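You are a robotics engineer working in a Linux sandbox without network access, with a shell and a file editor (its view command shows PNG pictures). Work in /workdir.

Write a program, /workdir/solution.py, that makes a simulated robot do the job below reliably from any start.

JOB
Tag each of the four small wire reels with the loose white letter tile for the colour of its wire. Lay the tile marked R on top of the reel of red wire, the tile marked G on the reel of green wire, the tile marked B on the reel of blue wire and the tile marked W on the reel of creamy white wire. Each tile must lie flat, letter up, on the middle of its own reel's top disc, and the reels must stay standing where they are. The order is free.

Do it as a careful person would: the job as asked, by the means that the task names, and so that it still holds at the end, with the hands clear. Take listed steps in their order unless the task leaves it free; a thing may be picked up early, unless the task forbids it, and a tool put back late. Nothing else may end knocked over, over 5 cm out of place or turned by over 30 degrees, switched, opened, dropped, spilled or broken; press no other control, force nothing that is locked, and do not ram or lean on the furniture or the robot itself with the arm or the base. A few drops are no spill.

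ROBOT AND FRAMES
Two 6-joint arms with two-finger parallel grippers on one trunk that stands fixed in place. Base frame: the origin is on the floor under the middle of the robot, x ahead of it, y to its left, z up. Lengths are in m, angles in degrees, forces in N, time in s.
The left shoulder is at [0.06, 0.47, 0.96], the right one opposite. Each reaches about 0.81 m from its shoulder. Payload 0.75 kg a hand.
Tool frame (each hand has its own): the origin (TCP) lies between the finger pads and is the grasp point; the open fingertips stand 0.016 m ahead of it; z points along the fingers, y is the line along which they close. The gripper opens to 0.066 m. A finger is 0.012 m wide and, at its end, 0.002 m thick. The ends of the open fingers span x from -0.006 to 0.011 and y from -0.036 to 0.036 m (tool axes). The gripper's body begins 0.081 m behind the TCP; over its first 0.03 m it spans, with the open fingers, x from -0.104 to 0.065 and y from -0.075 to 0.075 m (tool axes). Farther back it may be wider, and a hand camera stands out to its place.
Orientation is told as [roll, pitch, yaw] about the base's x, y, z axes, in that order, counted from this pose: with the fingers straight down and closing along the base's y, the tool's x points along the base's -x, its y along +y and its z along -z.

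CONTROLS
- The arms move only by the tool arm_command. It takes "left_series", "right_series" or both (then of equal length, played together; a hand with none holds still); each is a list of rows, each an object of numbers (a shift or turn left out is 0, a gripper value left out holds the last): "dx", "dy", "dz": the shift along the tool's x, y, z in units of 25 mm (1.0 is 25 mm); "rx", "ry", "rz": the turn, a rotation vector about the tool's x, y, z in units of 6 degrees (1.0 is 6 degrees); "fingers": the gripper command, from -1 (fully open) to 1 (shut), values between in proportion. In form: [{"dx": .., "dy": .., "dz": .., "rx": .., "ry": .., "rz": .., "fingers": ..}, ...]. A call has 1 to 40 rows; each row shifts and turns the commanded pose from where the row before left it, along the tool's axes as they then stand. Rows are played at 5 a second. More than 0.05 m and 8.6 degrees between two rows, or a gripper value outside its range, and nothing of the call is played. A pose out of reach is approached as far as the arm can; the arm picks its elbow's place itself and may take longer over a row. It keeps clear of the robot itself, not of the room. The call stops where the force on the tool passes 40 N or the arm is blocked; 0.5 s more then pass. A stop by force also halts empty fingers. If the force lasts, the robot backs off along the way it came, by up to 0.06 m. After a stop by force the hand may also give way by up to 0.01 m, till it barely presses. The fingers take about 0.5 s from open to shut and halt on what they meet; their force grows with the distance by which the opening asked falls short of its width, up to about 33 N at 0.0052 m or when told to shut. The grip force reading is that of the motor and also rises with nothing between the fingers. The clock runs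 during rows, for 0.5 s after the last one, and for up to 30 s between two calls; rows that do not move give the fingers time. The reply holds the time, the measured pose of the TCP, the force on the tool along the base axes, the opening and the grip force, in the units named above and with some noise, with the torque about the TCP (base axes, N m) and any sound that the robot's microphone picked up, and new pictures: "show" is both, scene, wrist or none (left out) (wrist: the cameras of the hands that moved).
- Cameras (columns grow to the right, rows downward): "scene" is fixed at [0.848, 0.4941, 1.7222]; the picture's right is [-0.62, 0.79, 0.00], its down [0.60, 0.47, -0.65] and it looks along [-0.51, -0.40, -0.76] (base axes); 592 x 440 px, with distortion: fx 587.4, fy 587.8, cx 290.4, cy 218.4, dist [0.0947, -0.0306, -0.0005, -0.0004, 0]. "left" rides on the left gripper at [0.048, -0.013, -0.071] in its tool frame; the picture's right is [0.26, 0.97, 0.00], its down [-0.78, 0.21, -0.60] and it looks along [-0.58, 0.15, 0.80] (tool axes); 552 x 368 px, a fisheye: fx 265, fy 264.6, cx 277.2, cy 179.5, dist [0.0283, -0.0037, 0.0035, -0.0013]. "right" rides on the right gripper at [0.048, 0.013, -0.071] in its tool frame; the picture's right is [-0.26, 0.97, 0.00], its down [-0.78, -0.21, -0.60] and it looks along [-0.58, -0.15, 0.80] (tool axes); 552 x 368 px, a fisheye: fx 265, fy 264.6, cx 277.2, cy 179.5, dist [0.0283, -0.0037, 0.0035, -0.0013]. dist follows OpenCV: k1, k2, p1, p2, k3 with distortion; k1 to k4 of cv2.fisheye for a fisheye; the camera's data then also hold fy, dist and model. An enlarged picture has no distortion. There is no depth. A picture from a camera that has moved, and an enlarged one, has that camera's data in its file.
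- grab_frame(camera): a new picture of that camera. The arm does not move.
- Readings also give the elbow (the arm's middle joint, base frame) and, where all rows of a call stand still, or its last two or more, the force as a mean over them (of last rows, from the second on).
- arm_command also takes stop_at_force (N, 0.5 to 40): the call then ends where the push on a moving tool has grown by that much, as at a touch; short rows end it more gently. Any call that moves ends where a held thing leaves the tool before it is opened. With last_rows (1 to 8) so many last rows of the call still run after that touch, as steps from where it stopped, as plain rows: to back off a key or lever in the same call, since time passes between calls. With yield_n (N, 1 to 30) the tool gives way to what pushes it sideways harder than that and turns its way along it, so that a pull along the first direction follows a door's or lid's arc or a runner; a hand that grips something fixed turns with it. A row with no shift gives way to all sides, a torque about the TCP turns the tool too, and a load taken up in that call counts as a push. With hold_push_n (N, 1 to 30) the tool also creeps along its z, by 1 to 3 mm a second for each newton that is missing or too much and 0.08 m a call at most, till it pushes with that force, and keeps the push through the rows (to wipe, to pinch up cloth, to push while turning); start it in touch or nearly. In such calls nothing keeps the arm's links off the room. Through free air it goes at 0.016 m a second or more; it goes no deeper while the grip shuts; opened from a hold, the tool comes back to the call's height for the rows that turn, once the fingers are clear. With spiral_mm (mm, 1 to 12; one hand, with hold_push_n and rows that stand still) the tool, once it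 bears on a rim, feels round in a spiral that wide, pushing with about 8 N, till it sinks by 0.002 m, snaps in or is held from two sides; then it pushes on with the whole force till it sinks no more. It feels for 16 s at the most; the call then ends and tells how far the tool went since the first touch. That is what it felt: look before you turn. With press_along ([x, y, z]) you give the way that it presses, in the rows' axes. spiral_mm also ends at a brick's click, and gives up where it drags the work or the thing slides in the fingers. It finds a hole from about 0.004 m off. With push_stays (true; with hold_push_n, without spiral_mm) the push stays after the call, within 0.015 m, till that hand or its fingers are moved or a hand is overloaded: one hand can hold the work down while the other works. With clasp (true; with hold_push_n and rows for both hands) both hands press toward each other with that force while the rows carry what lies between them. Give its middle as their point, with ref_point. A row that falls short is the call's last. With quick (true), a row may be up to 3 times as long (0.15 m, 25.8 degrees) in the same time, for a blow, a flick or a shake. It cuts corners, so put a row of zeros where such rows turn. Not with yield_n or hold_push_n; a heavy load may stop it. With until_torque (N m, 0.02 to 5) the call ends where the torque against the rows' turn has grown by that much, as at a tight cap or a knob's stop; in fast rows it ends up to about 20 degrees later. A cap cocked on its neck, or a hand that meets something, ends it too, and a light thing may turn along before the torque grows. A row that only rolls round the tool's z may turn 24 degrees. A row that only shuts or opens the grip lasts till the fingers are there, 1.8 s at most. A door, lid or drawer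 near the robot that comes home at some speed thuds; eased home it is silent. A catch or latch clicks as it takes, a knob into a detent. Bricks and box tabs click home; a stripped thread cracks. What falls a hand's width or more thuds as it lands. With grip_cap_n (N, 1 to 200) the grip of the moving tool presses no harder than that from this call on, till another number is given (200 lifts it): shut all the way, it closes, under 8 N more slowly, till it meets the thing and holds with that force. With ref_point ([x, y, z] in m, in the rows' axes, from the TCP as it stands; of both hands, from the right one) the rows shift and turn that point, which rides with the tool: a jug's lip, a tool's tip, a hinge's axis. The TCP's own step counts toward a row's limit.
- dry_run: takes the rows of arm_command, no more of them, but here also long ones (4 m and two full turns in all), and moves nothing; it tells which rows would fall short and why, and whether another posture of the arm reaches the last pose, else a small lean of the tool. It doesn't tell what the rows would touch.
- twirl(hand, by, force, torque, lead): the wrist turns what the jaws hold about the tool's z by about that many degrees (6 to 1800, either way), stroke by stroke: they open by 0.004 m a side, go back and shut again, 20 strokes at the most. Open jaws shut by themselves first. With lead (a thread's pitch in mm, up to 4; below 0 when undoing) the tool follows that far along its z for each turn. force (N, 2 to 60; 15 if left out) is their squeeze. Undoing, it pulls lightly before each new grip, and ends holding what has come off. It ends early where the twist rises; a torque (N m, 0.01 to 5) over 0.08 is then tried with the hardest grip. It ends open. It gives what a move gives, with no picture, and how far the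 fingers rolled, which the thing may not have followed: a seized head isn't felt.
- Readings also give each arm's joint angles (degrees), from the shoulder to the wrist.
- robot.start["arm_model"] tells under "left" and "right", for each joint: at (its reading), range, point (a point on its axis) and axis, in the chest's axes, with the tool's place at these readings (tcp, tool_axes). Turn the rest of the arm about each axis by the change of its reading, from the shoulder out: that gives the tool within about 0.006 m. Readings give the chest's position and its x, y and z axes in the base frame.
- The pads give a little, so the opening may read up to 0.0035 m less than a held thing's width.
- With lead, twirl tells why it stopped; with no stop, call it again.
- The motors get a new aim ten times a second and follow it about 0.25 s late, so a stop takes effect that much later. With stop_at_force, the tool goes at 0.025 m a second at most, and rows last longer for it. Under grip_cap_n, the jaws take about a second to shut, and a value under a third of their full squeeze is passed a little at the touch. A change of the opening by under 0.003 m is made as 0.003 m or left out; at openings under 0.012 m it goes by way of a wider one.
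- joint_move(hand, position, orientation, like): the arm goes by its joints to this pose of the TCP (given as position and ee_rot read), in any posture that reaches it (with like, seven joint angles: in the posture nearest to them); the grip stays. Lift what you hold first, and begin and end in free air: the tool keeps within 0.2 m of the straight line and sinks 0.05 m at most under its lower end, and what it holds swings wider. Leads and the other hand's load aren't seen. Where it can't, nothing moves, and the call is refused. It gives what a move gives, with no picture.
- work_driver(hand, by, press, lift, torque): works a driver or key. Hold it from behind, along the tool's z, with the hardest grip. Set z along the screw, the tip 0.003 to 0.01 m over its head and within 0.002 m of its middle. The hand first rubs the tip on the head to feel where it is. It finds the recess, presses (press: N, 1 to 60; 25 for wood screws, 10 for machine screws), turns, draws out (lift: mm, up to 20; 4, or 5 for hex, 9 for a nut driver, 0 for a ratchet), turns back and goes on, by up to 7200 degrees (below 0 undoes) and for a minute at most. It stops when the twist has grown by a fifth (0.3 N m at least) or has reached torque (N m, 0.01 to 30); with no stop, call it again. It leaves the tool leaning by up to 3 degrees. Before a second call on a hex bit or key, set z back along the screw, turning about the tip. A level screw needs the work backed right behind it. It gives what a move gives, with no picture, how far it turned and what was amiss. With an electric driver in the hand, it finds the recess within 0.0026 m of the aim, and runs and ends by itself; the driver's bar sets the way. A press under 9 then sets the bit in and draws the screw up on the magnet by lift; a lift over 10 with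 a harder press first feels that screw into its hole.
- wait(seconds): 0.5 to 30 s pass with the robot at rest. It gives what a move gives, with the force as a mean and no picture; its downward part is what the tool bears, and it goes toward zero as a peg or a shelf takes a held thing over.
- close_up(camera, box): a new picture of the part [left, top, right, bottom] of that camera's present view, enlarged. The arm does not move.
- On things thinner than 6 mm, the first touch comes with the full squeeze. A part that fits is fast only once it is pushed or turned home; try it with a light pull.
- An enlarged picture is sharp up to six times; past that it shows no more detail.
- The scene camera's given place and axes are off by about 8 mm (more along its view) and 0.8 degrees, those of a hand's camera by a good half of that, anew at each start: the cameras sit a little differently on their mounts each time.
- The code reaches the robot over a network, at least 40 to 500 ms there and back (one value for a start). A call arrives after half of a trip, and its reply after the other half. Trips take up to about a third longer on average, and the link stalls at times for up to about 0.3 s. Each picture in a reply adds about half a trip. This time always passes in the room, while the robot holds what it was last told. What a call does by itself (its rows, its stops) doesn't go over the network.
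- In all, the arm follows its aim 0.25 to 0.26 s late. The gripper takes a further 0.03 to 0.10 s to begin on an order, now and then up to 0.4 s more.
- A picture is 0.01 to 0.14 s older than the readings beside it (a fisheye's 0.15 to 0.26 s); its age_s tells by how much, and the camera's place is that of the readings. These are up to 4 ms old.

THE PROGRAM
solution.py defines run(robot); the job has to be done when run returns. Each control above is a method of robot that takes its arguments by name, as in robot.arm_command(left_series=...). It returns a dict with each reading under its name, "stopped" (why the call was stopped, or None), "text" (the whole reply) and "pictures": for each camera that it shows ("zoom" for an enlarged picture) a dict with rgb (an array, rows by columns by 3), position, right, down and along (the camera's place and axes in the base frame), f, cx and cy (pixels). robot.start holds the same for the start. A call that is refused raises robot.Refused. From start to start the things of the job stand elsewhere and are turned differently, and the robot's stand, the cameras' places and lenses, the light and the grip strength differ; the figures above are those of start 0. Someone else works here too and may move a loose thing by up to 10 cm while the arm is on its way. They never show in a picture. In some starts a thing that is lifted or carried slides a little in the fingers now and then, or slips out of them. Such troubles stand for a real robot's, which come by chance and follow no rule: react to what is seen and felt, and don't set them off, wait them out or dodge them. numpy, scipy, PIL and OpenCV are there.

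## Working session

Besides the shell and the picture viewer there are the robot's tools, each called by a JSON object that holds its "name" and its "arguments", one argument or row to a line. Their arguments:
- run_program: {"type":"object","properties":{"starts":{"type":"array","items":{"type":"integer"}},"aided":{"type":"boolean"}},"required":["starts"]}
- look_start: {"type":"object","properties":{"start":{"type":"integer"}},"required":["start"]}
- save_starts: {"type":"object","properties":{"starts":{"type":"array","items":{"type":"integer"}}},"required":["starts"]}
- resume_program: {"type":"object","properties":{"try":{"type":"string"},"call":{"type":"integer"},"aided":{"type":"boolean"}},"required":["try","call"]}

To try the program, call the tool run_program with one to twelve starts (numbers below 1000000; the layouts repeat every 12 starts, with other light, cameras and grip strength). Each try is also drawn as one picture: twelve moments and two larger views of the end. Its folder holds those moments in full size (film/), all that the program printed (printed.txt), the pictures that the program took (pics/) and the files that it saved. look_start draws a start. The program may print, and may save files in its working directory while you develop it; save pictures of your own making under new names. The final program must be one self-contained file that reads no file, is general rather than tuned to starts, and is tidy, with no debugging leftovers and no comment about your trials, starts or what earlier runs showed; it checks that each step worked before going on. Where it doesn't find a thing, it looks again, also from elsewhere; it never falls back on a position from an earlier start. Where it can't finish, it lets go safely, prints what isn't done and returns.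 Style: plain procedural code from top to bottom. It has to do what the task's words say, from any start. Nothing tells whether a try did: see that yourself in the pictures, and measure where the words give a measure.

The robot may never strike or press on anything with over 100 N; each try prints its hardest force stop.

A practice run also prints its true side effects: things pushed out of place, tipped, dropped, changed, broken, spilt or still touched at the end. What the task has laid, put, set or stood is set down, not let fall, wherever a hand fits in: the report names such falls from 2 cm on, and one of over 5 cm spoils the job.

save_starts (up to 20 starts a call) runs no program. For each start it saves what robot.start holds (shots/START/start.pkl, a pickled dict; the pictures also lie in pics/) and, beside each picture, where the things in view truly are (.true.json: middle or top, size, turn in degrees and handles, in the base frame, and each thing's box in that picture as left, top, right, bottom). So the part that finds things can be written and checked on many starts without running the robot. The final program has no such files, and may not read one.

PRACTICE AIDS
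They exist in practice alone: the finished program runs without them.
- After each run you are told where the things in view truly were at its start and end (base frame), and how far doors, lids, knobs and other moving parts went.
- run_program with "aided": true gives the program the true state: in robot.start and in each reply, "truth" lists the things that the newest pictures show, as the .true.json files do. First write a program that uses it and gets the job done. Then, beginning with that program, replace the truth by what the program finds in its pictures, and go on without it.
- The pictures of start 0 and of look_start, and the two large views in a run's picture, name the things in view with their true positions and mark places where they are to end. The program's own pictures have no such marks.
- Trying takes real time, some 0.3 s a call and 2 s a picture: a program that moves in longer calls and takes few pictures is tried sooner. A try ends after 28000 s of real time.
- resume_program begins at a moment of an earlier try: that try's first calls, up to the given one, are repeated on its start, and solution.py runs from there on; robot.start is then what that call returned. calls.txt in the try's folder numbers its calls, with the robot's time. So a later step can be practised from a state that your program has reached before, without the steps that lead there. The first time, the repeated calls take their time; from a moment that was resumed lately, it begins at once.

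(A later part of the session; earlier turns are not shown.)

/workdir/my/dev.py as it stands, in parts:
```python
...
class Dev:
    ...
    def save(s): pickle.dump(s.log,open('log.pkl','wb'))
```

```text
truly, parts that move: piano great c key turns from 0 (shut) to 3 (open) degrees: -0 at the start, -0 to -0 on the way, -0 at the end; piano great d key turns from 0 (shut) to 3 (open) degrees: -0 at the start, -0 to -0 on the way, -0 at the end; piano contra b key turns from 0 (shut) to 3 (open) degrees: -0 at the start, -0 to -0 on the way, -0 at the end; piano great e key turns from 0 (shut) to 3 (open) degrees: -0 at the start, -0 to -0 on the way, -0 at the end; piano great f key turns from 0 (shut) to 3 (open) degrees: -0 at the start, -0 to -0 on the way, -0 at the end; piano contra a key turns from 0 (shut) to 3 (open) degrees: -0 at the start, -0 to -0 on the way, -0 at the end; piano great g key turns from 0 (shut) to 3 (open) degrees: -0 at the start, -0 to -0 on the way, -0 at the end; piano contra g key turns from 0 (shut) to 3 (open) degrees: -0 at the start, -0 to -0 on the way, -0 at the end
All four reels are tagged.

start 194: the program ran to its end; ended at 453 s after 174 calls; force stops 0; side effects: none; picture: runs/031_start194/film.png
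truly, at the start (base frame, m): letter tile middle [0.43, -0.12, 0.721], turned -90.0 degrees; wire reel middle [0.483, -0.205, 0.741], turned 175.0 degrees; letter tile middle [0.425, 0.01, 0.721], turned -90.0 degrees; wire reel middle [0.447, -0.05, 0.741], turned -67.0 degrees; letter tile middle [0.425, 0.065, 0.721], turned -90.0 degrees; wire reel middle [0.46, 0.12, 0.741], turned -90.0 degrees; letter tile middle [0.446, 0.194, 0.721], turned 38.0 degrees; wire reel middle [0.429, 0.293, 0.741], turned -69.0 degrees; letter tile middle [0.481, -0.303, 0.897], turned -90.0 degrees; letter tile middle [0.481, -0.337, 0.897], turned -90.0 degrees; piano middle f key middle [0.596, -0.147, 0.819], turned to -0.0 degrees (shut 0.0, open 3.0); piano middle e key middle [0.597, -0.128, 0.819], turned to -0.0 degrees (shut 0.0, open 3.0); piano middle g key middle [0.597, -0.172, 0.819], turned to -0.0 degrees (shut 0.0, open 3.0); piano middle d key middle [0.599, -0.103, 0.819], turned to -0.0 degrees (shut 0.0, open 3.0); piano middle a key middle [0.597, -0.198, 0.819], turned to -0.0 degrees (shut 0.0, open 3.0); piano middle c key middle [0.597, -0.077, 0.819], turned to -0.0 degrees (shut 0.0, open 3.0)
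truly, at the end (base frame, m): letter tile middle [0.484, -0.207, 0.764], turned -90.0 degrees; wire reel middle [0.483, -0.205, 0.741], turned 175.0 degrees; letter tile middle [0.448, -0.052, 0.764], turned -89.0 degrees; wire reel middle [0.447, -0.05, 0.741], turned -67.0 degrees; letter tile middle [0.46, 0.121, 0.764], turned -89.0 degrees; wire reel middle [0.46, 0.12, 0.741], turned -90.0 degrees; letter tile middle [0.43, 0.292, 0.764], turned 54.0 degrees; wire reel middle [0.429, 0.293, 0.741], turned -69.0 degrees; letter tile middle [0.481, -0.37, 0.897], turned -90.0 degrees; letter tile middle [0.481, -0.337, 0.897], turned -90.0 degrees; letter tile middle [0.481, -0.404, 0.897], turned -90.0 degrees; letter tile middle [0.481, -0.303, 0.897], turned -90.0 degrees; letter tile middle [0.481, -0.437, 0.897], turned -90.0 degrees; letter tile middle [0.481, -0.37, 0.828], turned -90.0 degrees; letter tile middle [0.481, -0.337, 0.828], turned -90.0 degrees; letter tile middle [0.481, -0.404, 0.828], turned -90.0 degrees
truly, parts that move: piano middle f key turns from 0 (shut) to 3 (open) degrees: -0 at the start, -0 to -0 on the way, -0 at the end; piano middle e key turns from 0 (shut) to 3 (open) degrees: -0 at the start, -0 to -0 on the way, -0 at the end; piano middle g key turns from 0 (shut) to 3 (open) degrees: -0 at the start, -0 to -0 on the way, -0 at the end; piano middle d key turns from 0 (shut) to 3 (open) degrees: -0 at the start, -0 to -0 on the way, -0 at the end; piano middle a key turns from 0 (shut) to 3 (open) degrees: -0 at the start, -0 to -0 on the way, -0 at the end; piano middle c key turns from 0 (shut) to 3 (open) degrees: -0 at the start, -0 to -0 on the way, -0 at the end; light box power switch turns from -7 (shut) to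 7 (open) degrees: 7 at the start, 7 to 7 on the way, 7 at the end; piano contra b key turns from 0 (shut) to 3 (open) degrees: -0 at the start, -0 to -0 on the way, -0 at the end
All four reels are tagged.

start 195: the program ran to its end; ended at 597 s after 254 calls; force stops 0; side effects: none; picture: runs/031_start195/film.png
truly, at the start (base frame, m): letter tile middle [0.426, -0.135, 0.721], turned -99.0 degrees; wire reel middle [0.4, -0.216, 0.741], turned -152.0 degrees; letter tile middle [0.36, -0.009, 0.721], turned 2.0 degrees; wire reel middle [0.433, -0.054, 0.741], turned 105.0 degrees; letter tile middle [0.375, 0.065, 0.721], turned -90.0 degrees; wire reel middle [0.383, 0.128, 0.741], turned 90.0 degrees; letter tile middle [0.397, 0.2, 0.721], turned -49.0 degrees; wire reel middle [0.385, 0.306, 0.741], turned -27.0 degrees; piano middle f key middle [0.546, -0.147, 0.819], turned to -0.0 degrees (shut 0.0, open 3.0); piano middle e key middle [0.547, -0.128, 0.819], turned to -0.0 degrees (shut 0.0, open 3.0); piano middle d key middle [0.549, -0.103, 0.819], turned to -0.0 degrees (shut 0.0, open 3.0); piano middle g key middle [0.547, -0.172, 0.819], turned to -0.0 degrees (shut 0.0, open 3.0); letter tile middle [0.431, -0.303, 0.897], turned -90.0 degrees; piano middle c key middle [0.547, -0.077, 0.819], turned to -0.0 degrees (shut 0.0, open 3.0); piano middle a key middle [0.547, -0.198, 0.819], turned to -0.0 degrees (shut 0.0, open 3.0); piano small b key middle [0.546, -0.058, 0.819], turned to -0.0 degrees (shut 0.0, open 3.0)
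truly, at the end (base frame, m): letter tile middle [0.401, -0.215, 0.764], turned -85.0 degrees; wire reel middle [0.4, -0.216, 0.741], turned -152.0 degrees; letter tile middle [0.431, -0.054, 0.764], turned 92.0 degrees; wire reel middle [0.433, -0.054, 0.741], turned 105.0 degrees; letter tile middle [0.385, 0.128, 0.764], turned -90.0 degrees; wire reel middle [0.383, 0.128, 0.741], turned 90.0 degrees; letter tile middle [0.387, 0.307, 0.764], turned -64.0 degrees; wire reel middle [0.385, 0.306, 0.741], turned -27.0 degrees; letter tile middle [0.431, -0.37, 0.897], turned -90.0 degrees; letter tile middle [0.431, -0.337, 0.897], turned -90.0 degrees; letter tile middle [0.431, -0.404, 0.897], turned -90.0 degrees; letter tile middle [0.431, -0.303, 0.897], turned -90.0 degrees; letter tile middle [0.431, -0.437, 0.897], turned -90.0 degrees; letter tile middle [0.431, -0.37, 0.828], turned -90.0 degrees; letter tile middle [0.431, -0.337, 0.828], turned -90.0 degrees; letter tile middle [0.431, -0.404, 0.828], turned -90.0 degrees
truly, parts that move: piano middle f key turns from 0 (shut) to 3 (open) degrees: -0 at the start, -0 to -0 on the way, -0 at the end; piano middle e key turns from 0 (shut) to 3 (open) degrees: -0 at the start, -0 to -0 on the way, -0 at the end; piano middle d key turns from 0 (shut) to 3 (open) degrees: -0 at the start, -0 to -0 on the way, -0 at the end; piano middle g key turns from 0 (shut) to 3 (open) degrees: -0 at the start, -0 to -0 on the way, -0 at the end; piano middle c key turns from 0 (shut) to 3 (open) degrees: -0 at the start, -0 to -0 on the way, -0 at the end; piano middle a key turns from 0 (shut) to 3 (open) degrees: -0 at the start, -0 to -0 on the way, -0 at the end; piano small b key turns from 0 (shut) to 3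 (open) degrees: -0 at the start, -0 to -0 on the way, -0 at the end; piano great b key turns from 0 (shut) to 3 (open) degrees: -0 at the start, -0 to -0 on the way, -0 at the end
All four reels are tagged.

start 196: the program ran to its end; ended at 480 s after 259 calls; force stops 0; side effects: none; picture: runs/031_start196/film.png
truly, at the start (base frame, m): letter tile middle [0.33, -0.12, 0.721], turned -90.0 degrees; wire reel middle [0.371, -0.188, 0.741], turned -165.0 degrees; letter tile middle [0.325, 0.01, 0.721], turned -90.0 degrees; wire reel middle [0.347, -0.047, 0.741], turned 74.0 degrees; letter tile middle [0.325, 0.065, 0.721], turned -90.0 degrees; wire reel middle [0.319, 0.123, 0.741], turned 88.0 degrees; letter tile middle [0.338, 0.221, 0.721], turned -114.0 degrees; wire reel middle [0.335, 0.303, 0.741], turned 92.0 degrees; piano contra g key middle [0.497, 0.322, 0.819], turned to -0.0 degrees (shut 0.0, open 3.0); piano contra f key middle [0.496, 0.347, 0.819], turned to -0.0 degrees (shut 0.0, open 3.0); piano contra a key middle [0.497, 0.297, 0.819], turned to -0.0 degrees (shut 0.0, open 3.0); piano contra e key middle [0.497, 0.366, 0.819], turned to -0.0 degrees (shut 0.0, open 3.0); piano contra b key middle [0.496, 0.271, 0.819], turned to -0.0 degrees (shut 0.0, open 3.0); piano contra f sharp key middle [0.533, 0.336, 0.827], turned to -0.0 degrees (shut 0.0, open 3.0); piano contra g sharp key middle [0.533, 0.309, 0.827], turned to -0.0 degrees (shut 0.0, open 3.0); piano contra a sharp key middle [0.533, 0.282, 0.827], turned to -0.0 degrees (shut 0.0, open 3.0)
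truly, at the end (base frame, m): letter tile middle [0.37, -0.19, 0.764], turned -90.0 degrees; wire reel middle [0.371, -0.188, 0.741], turned -165.0 degrees; letter tile middle [0.347, -0.046, 0.764], turned -91.0 degrees; wire reel middle [0.347, -0.047, 0.741], turned 74.0 degrees; letter tile middle [0.319, 0.123, 0.764], turned -90.0 degrees; wire reel middle [0.319, 0.123, 0.741], turned 88.0 degrees; letter tile middle [0.334, 0.303, 0.764], turned -99.0 degrees; wire reel middle [0.335, 0.303, 0.741], turned 92.0 degrees; letter tile middle [0.381, -0.37, 0.897], turned -90.0 degrees; letter tile middle [0.381, -0.337, 0.897], turned -90.0 degrees; letter tile middle [0.381, -0.404, 0.897], turned -90.0 degrees; letter tile middle [0.381, -0.303, 0.897], turned -90.0 degrees; letter tile middle [0.381, -0.437, 0.897], turned -90.0 degrees; letter tile middle [0.381, -0.37, 0.828], turned -90.0 degrees; letter tile middle [0.381, -0.337, 0.828], turned -90.0 degrees; letter tile middle [0.381, -0.404, 0.828], turned -90.0 degrees
truly, parts that move: piano contra g key turns from 0 (shut) to 3 (open) degrees: -0 at the start, -0 to -0 on the way, -0 at the end; piano contra f key turns from 0 (shut) to 3 (open) degrees: -0 at the start, -0 to -0 on the way, -0 at the end; piano contra a key turns from 0 (shut) to 3 (open) degrees: -0 at the start, -0 to -0 on the way, -0 at the end; piano contra e key turns from 0 (shut) to 3 (open) degrees: -0 at the start, -0 to -0 on the way, -0 at the end; piano contra b key turns from 0 (shut) to 3 (open) degrees: -0 at the start, -0 to -0 on the way, -0 at the end; piano contra f sharp key turns from 0 (shut) to 3 (open) degrees: -0 at the start, -0 to -0 on the way, -0 at the end; piano contra g sharp key turns from 0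 (shut) to 3 (open) degrees: -0 at the start, -0 to -0 on the way, -0 at the end; piano contra a sharp key turns from 0 (shut) to 3 (open) degrees: -0 at the start, -0 to -0 on the way, -0 at the end
All four reels are tagged.

start 197: the program ran to its end; ended at 443 s after 226 calls; force stops 0; side effects: none; picture: runs/031_start197/film.png
truly, at the start (base frame, m): letter tile middle [0.38, -0.07, 0.721], turned -90.0 degrees; wire reel middle [0.391, -0.161, 0.741], turned 29.0 degrees; letter tile middle [0.375, 0.06, 0.721], turned -90.0 degrees; wire reel middle [0.426, 0.004, 0.741], turned 70.0 degrees; letter tile middle [0.375, 0.115, 0.721], turned -90.0 degrees; wire reel middle [0.432, 0.174, 0.741], turned 11.0 degrees; letter tile middle [0.373, 0.264, 0.721], turned -119.0 degrees; wire reel middle [0.433, 0.354, 0.741], turned 100.0 degrees; piano contra b key middle [0.546, 0.321, 0.819], turned to -0.0 degrees (shut 0.0, open 3.0); piano contra a key middle [0.547, 0.347, 0.819], turned to -0.0 degrees (shut 0.0, open 3.0); piano great c key middle [0.547, 0.303, 0.819], turned to -0.0 degrees (shut 0.0, open 3.0); piano contra g key middle [0.547, 0.372, 0.819], turned to -0.0 degrees (shut 0.0, open 3.0); piano great d key middle [0.549, 0.277, 0.819], turned to -0.0 degrees (shut 0.0, open 3.0); piano contra f key middle [0.546, 0.397, 0.819], turned to -0.0 degrees (shut 0.0, open 3.0); piano great e key middle [0.547, 0.251, 0.819], turned to -0.0 degrees (shut 0.0, open 3.0); piano contra e key middle [0.547, 0.416, 0.819], turned to -0.0 degrees (shut 0.0, open 3.0)
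truly, at the end (base frame, m): letter tile middle [0.392, -0.161, 0.764], turned -95.0 degrees; wire reel middle [0.391, -0.161, 0.741], turned 29.0 degrees; letter tile middle [0.426, 0.004, 0.764], turned -105.0 degrees; wire reel middle [0.426, 0.004, 0.741], turned 70.0 degrees; letter tile middle [0.432, 0.175, 0.764], turned -90.0 degrees; wire reel middle [0.432, 0.174, 0.741], turned 11.0 degrees; letter tile middle [0.432, 0.354, 0.764], turned -88.0 degrees; wire reel middle [0.433, 0.354, 0.741], turned 100.0 degrees; letter tile middle [0.431, -0.354, 0.897], turned -90.0 degrees; letter tile middle [0.431, -0.387, 0.897], turned -90.0 degrees; letter tile middle [0.431, -0.32, 0.897], turned -90.0 degrees; letter tile middle [0.431, -0.287, 0.897], turned -90.0 degrees; letter tile middle [0.431, -0.354, 0.828], turned -90.0 degrees; letter tile middle [0.431, -0.32, 0.828], turned -90.0 degrees; light box power switch middle [0.449, -0.493, 0.943], turned to 7.0 degrees (shut -7.0, open 7.0); letter tile middle [0.431, -0.287, 0.828], turned -90.0 degrees
truly, parts that move: piano contra b key turns from 0 (shut) to 3 (open) degrees: -0 at the start, -0 to -0 on the way, -0 at the end; piano contra a key turns from 0 (shut) to 3 (open) degrees: -0 at the start, -0 to -0 on the way, -0 at the end; piano great c key turns from 0 (shut) to 3 (open) degrees: -0 at the start, -0 to -0 on the way, -0 at the end; piano contra g key turns from 0 (shut) to 3 (open) degrees: -0 at the start, -0 to -0 on the way, -0 at the end; piano great d key turns from 0 (shut) to 3 (open) degrees: -0 at the start, -0 to -0 on the way, -0 at the end; piano contra f key turns from 0 (shut) to 3 (open) degrees: -0 at the start, -0 to -0 on the way, -0 at the end; piano great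 e key turns from 0 (shut) to 3 (open) degrees: -0 at the start, -0 to -0 on the way, -0 at the end; piano contra e key turns from 0 (shut) to 3 (open) degrees: -0 at the start, -0 to -0 on the way, -0 at the end
All four reels are tagged.

start 198: the program ran to its end; ended at 441 s after 196 calls; force stops 0; side effects: none; picture: runs/031_start198/film.png
truly, at the start (base frame, m): letter tile middle [0.33, -0.07, 0.721], turned -90.0 degrees; wire reel middle [0.346, -0.162, 0.741], turned -39.0 degrees; letter tile middle [0.325, 0.061, 0.721], turned -89.0 degrees; wire reel middle [0.346, 0.01, 0.741], turned 74.0 degrees; letter tile middle [0.325, 0.115, 0.721], turned -90.0 degrees; wire reel middle [0.374, 0.172, 0.741], turned 93.0 degrees; letter tile middle [0.345, 0.262, 0.721], turned 100.0 degrees; wire reel middle [0.363, 0.367, 0.741], turned 86.0 degrees; piano contra b key middle [0.496, 0.322, 0.819], turned to -0.0 degrees (shut 0.0, open 3.0); piano great c key middle [0.497, 0.303, 0.819], turned to -0.0 degrees (shut 0.0, open 3.0); piano contra a key middle [0.497, 0.347, 0.819], turned to -0.0 degrees (shut 0.0, open 3.0); piano great d key middle [0.499, 0.277, 0.819], turned to -0.0 degrees (shut 0.0, open 3.0); piano contra g key middle [0.497, 0.372, 0.819], turned to -0.0 degrees (shut 0.0, open 3.0); piano great e key middle [0.497, 0.251, 0.819], turned to -0.0 degrees (shut 0.0, open 3.0); piano contra a sharp key middle [0.533, 0.332, 0.827], turned to -0.0 degrees (shut 0.0, open 3.0); piano great c sharp key middle [0.533, 0.291, 0.827], turned to -0.0 degrees (shut 0.0, open 3.0)
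truly, at the end (base frame, m): letter tile middle [0.347, -0.162, 0.764], turned -91.0 degrees; wire reel middle [0.346, -0.162, 0.741], turned -39.0 degrees; letter tile middle [0.345, 0.008, 0.764], turned -90.0 degrees; wire reel middle [0.346, 0.008, 0.741], turned 73.0 degrees; letter tile middle [0.374, 0.171, 0.764], turned -89.0 degrees; wire reel middle [0.374, 0.172, 0.741], turned 93.0 degrees; letter tile middle [0.362, 0.368, 0.764], turned 100.0 degrees; wire reel middle [0.363, 0.367, 0.741], turned 86.0 degrees; letter tile middle [0.382, -0.353, 0.897], turned -90.0 degrees; letter tile middle [0.382, -0.387, 0.897], turned -90.0 degrees; letter tile middle [0.382, -0.32, 0.897], turned -90.0 degrees; letter tile middle [0.382, -0.353, 0.828], turned -90.0 degrees; light box middle [0.395, -0.383, 0.829], turned -90.0 degrees; letter tile middle [0.382, -0.253, 0.828], turned -90.0 degrees; letter tile middle [0.382, -0.353, 0.758], turned -90.0 degrees; star tile middle [0.382, -0.387, 0.758], turned -90.0 degrees
truly, parts that move: piano contra b key turns from 0 (shut) to 3 (open) degrees: -0 at the start, -0 to -0 on the way, -0 at the end; piano great c key turns from 0 (shut) to 3 (open) degrees: -0 at the start, -0 to -0 on the way, -0 at the end; piano contra a key turns from 0 (shut) to 3 (open) degrees: -0 at the start, -0 to -0 on the way, -0 at the end; piano great d key turns from 0 (shut) to 3 (open) degrees: -0 at the start, -0 to -0 on the way, -0 at the end; piano contra g key turns from 0 (shut) to 3 (open) degrees: -0 at the start, -0 to -0 on the way, -0 at the end; piano great e key turns from 0 (shut) to 3 (open) degrees: -0 at the start, -0 to -0 on the way, -0 at the end; piano contra a sharp key turns from 0 (shut) to 3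 (open) degrees: -0 at the start, -0 to -0 on the way, -0 at the end; piano great c sharp key turns from 0 (shut) to 3 (open) degrees: -0 at the start, -0 to -0 on the way, -0 at the end
All four reels are tagged.
```

```bash
cd /workdir && cmp solution.py my/sol_028.py && echo same && python3 -m py_compile solution.py && wc -l solution.py && ls -d runs/02[89]* runs/03* && ls runs/031_start193 runs/031_start193/film
```

```text
same
1669 solution.py
runs/028_start175
runs/028_start176
runs/028_start178
runs/028_start179
runs/028_start180
runs/028_start181
runs/028_start182
runs/028_start183
runs/028_start184
runs/028_start185
runs/028_start186
runs/029_start184
runs/030_start184
runs/031_start187
runs/031_start188
runs/031_start189
runs/031_start190
runs/031_start191
runs/031_start192
runs/031_start193
runs/031_start194
runs/031_start195
runs/031_start196
runs/031_start197
runs/031_start198
runs/031_start193:
calls.txt
film
film.png
pics
printed.txt
solution.py

runs/031_start193/film:
00_0s.png
01_20s.png
02_52s.png
03_85s.png
04_109s.png
05_136s.png
06_170s.png
07_210s.png
08_261s.png
09_314s.png
10_391s.png
11_441s.png
```

View /workdir/runs/031_start193/film.png

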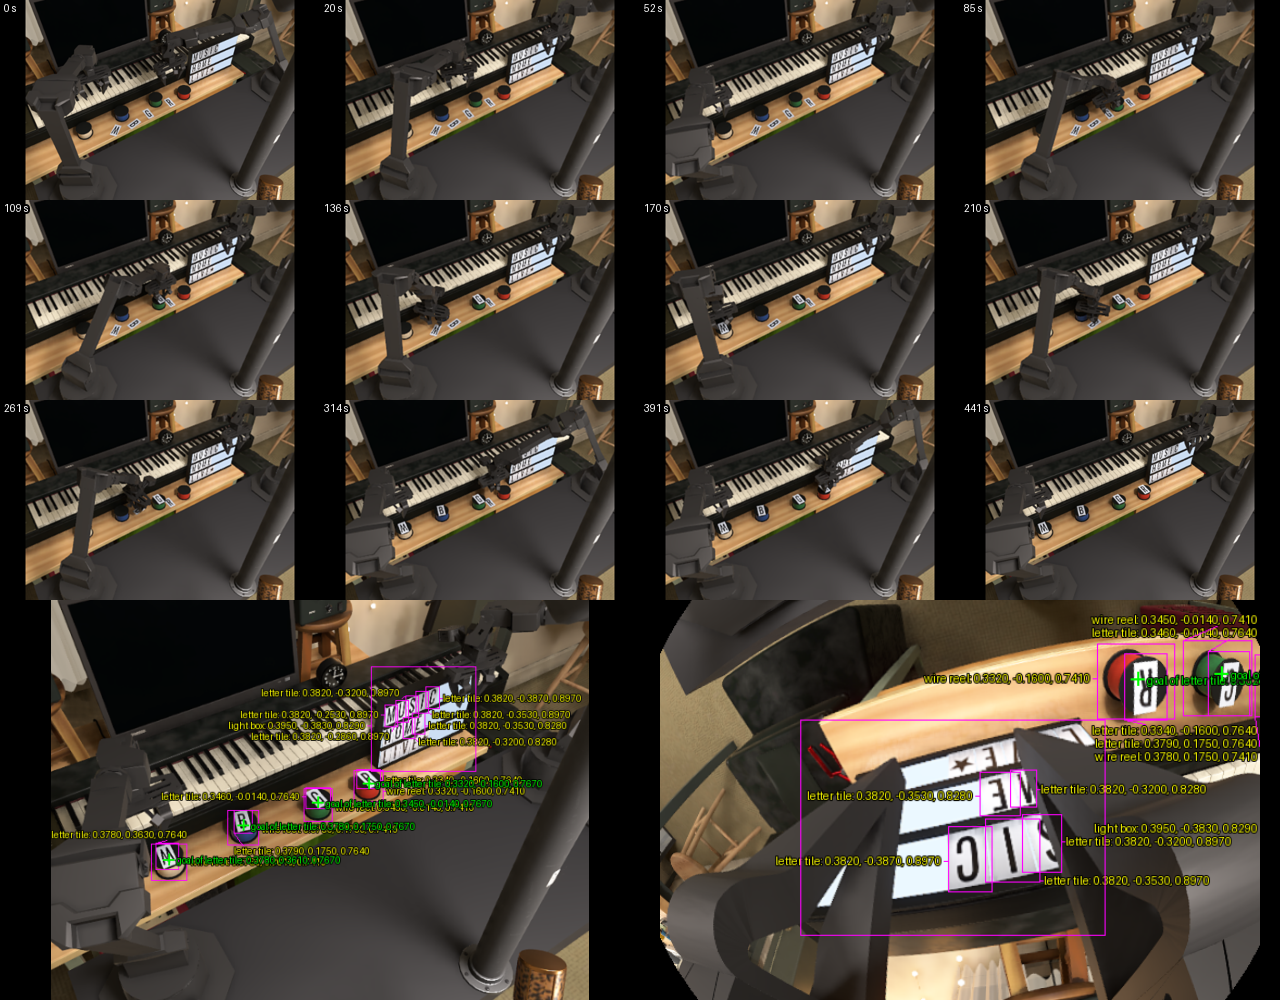

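```bash
cd /workdir && for d in runs/028_start* runs/031_start*; do cmp -s solution.py $d/solution.py && s=same || s=DIFF; echo "== $d $s"; cat $d/printed.txt | tail -n 5; done; python3 -c "
from PIL import Image
print(Image.open('runs/031_start193/film.png').size, Image.open('runs/031_start193/film/11_441s.png').size)"
```

```text
== runs/028_start175 same
All four reels are tagged.
== runs/028_start176 same
All four reels are tagged.
== runs/028_start178 same
All four reels are tagged.
== runs/028_start179 same
All four reels are tagged.
== runs/028_start180 same
All four reels are tagged.
== runs/028_start181 same
All four reels are tagged.
== runs/028_start182 same
All four reels are tagged.
== runs/028_start183 same
All four reels are tagged.
== runs/028_start184 same
All four reels are tagged.
== runs/028_start185 same
All four reels are tagged.
== runs/028_start186 same
All four reels are tagged.
== runs/031_start187 same
All four reels are tagged.
== runs/031_start188 same
All four reels are tagged.
== runs/031_start189 same
All four reels are tagged.
== runs/031_start190 same
All four reels are tagged.
== runs/031_start191 same
All four reels are tagged.
== runs/031_start192 same
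All four reels are tagged.
== runs/031_start193 same
All four reels are tagged.
== runs/031_start194 same
All four reels are tagged.
== runs/031_start195 same
All four reels are tagged.
== runs/031_start196 same
All four reels are tagged.
== runs/031_start197 same
All four reels are tagged.
== runs/031_start198 same
All four reels are tagged.
(1280, 1000) (640, 400)
```

```bash
cd /workdir && cat > my/ends.py <<'E'
import glob
from PIL import Image, ImageDraw
ds = sorted(glob.glob('runs/028_start*')) + sorted(glob.glob('runs/031_start*'))
for k in range(0, len(ds), 6):
    sheet = Image.new('RGB', (1600, 1500))
    for i, d in enumerate(ds[k:k+6]):
        f = sorted(glob.glob(d + '/film/*.png'))[-1]
        im = Image.open(f).convert('RGB').crop((100, 120, 500, 370)).resize((800, 500), Image.LANCZOS)
        ImageDraw.Draw(im).text((5, 5), d, fill=(255, 255, 0))
        sheet.paste(im, (800 * (i % 2), 500 * (i // 2)))
    sheet.save(f'my/ends_{k//6}.png')
E
python3 my/ends.py && ls my/ends_*.png
```

```text
my/ends_0.png
my/ends_1.png
my/ends_2.png
my/ends_3.png
```

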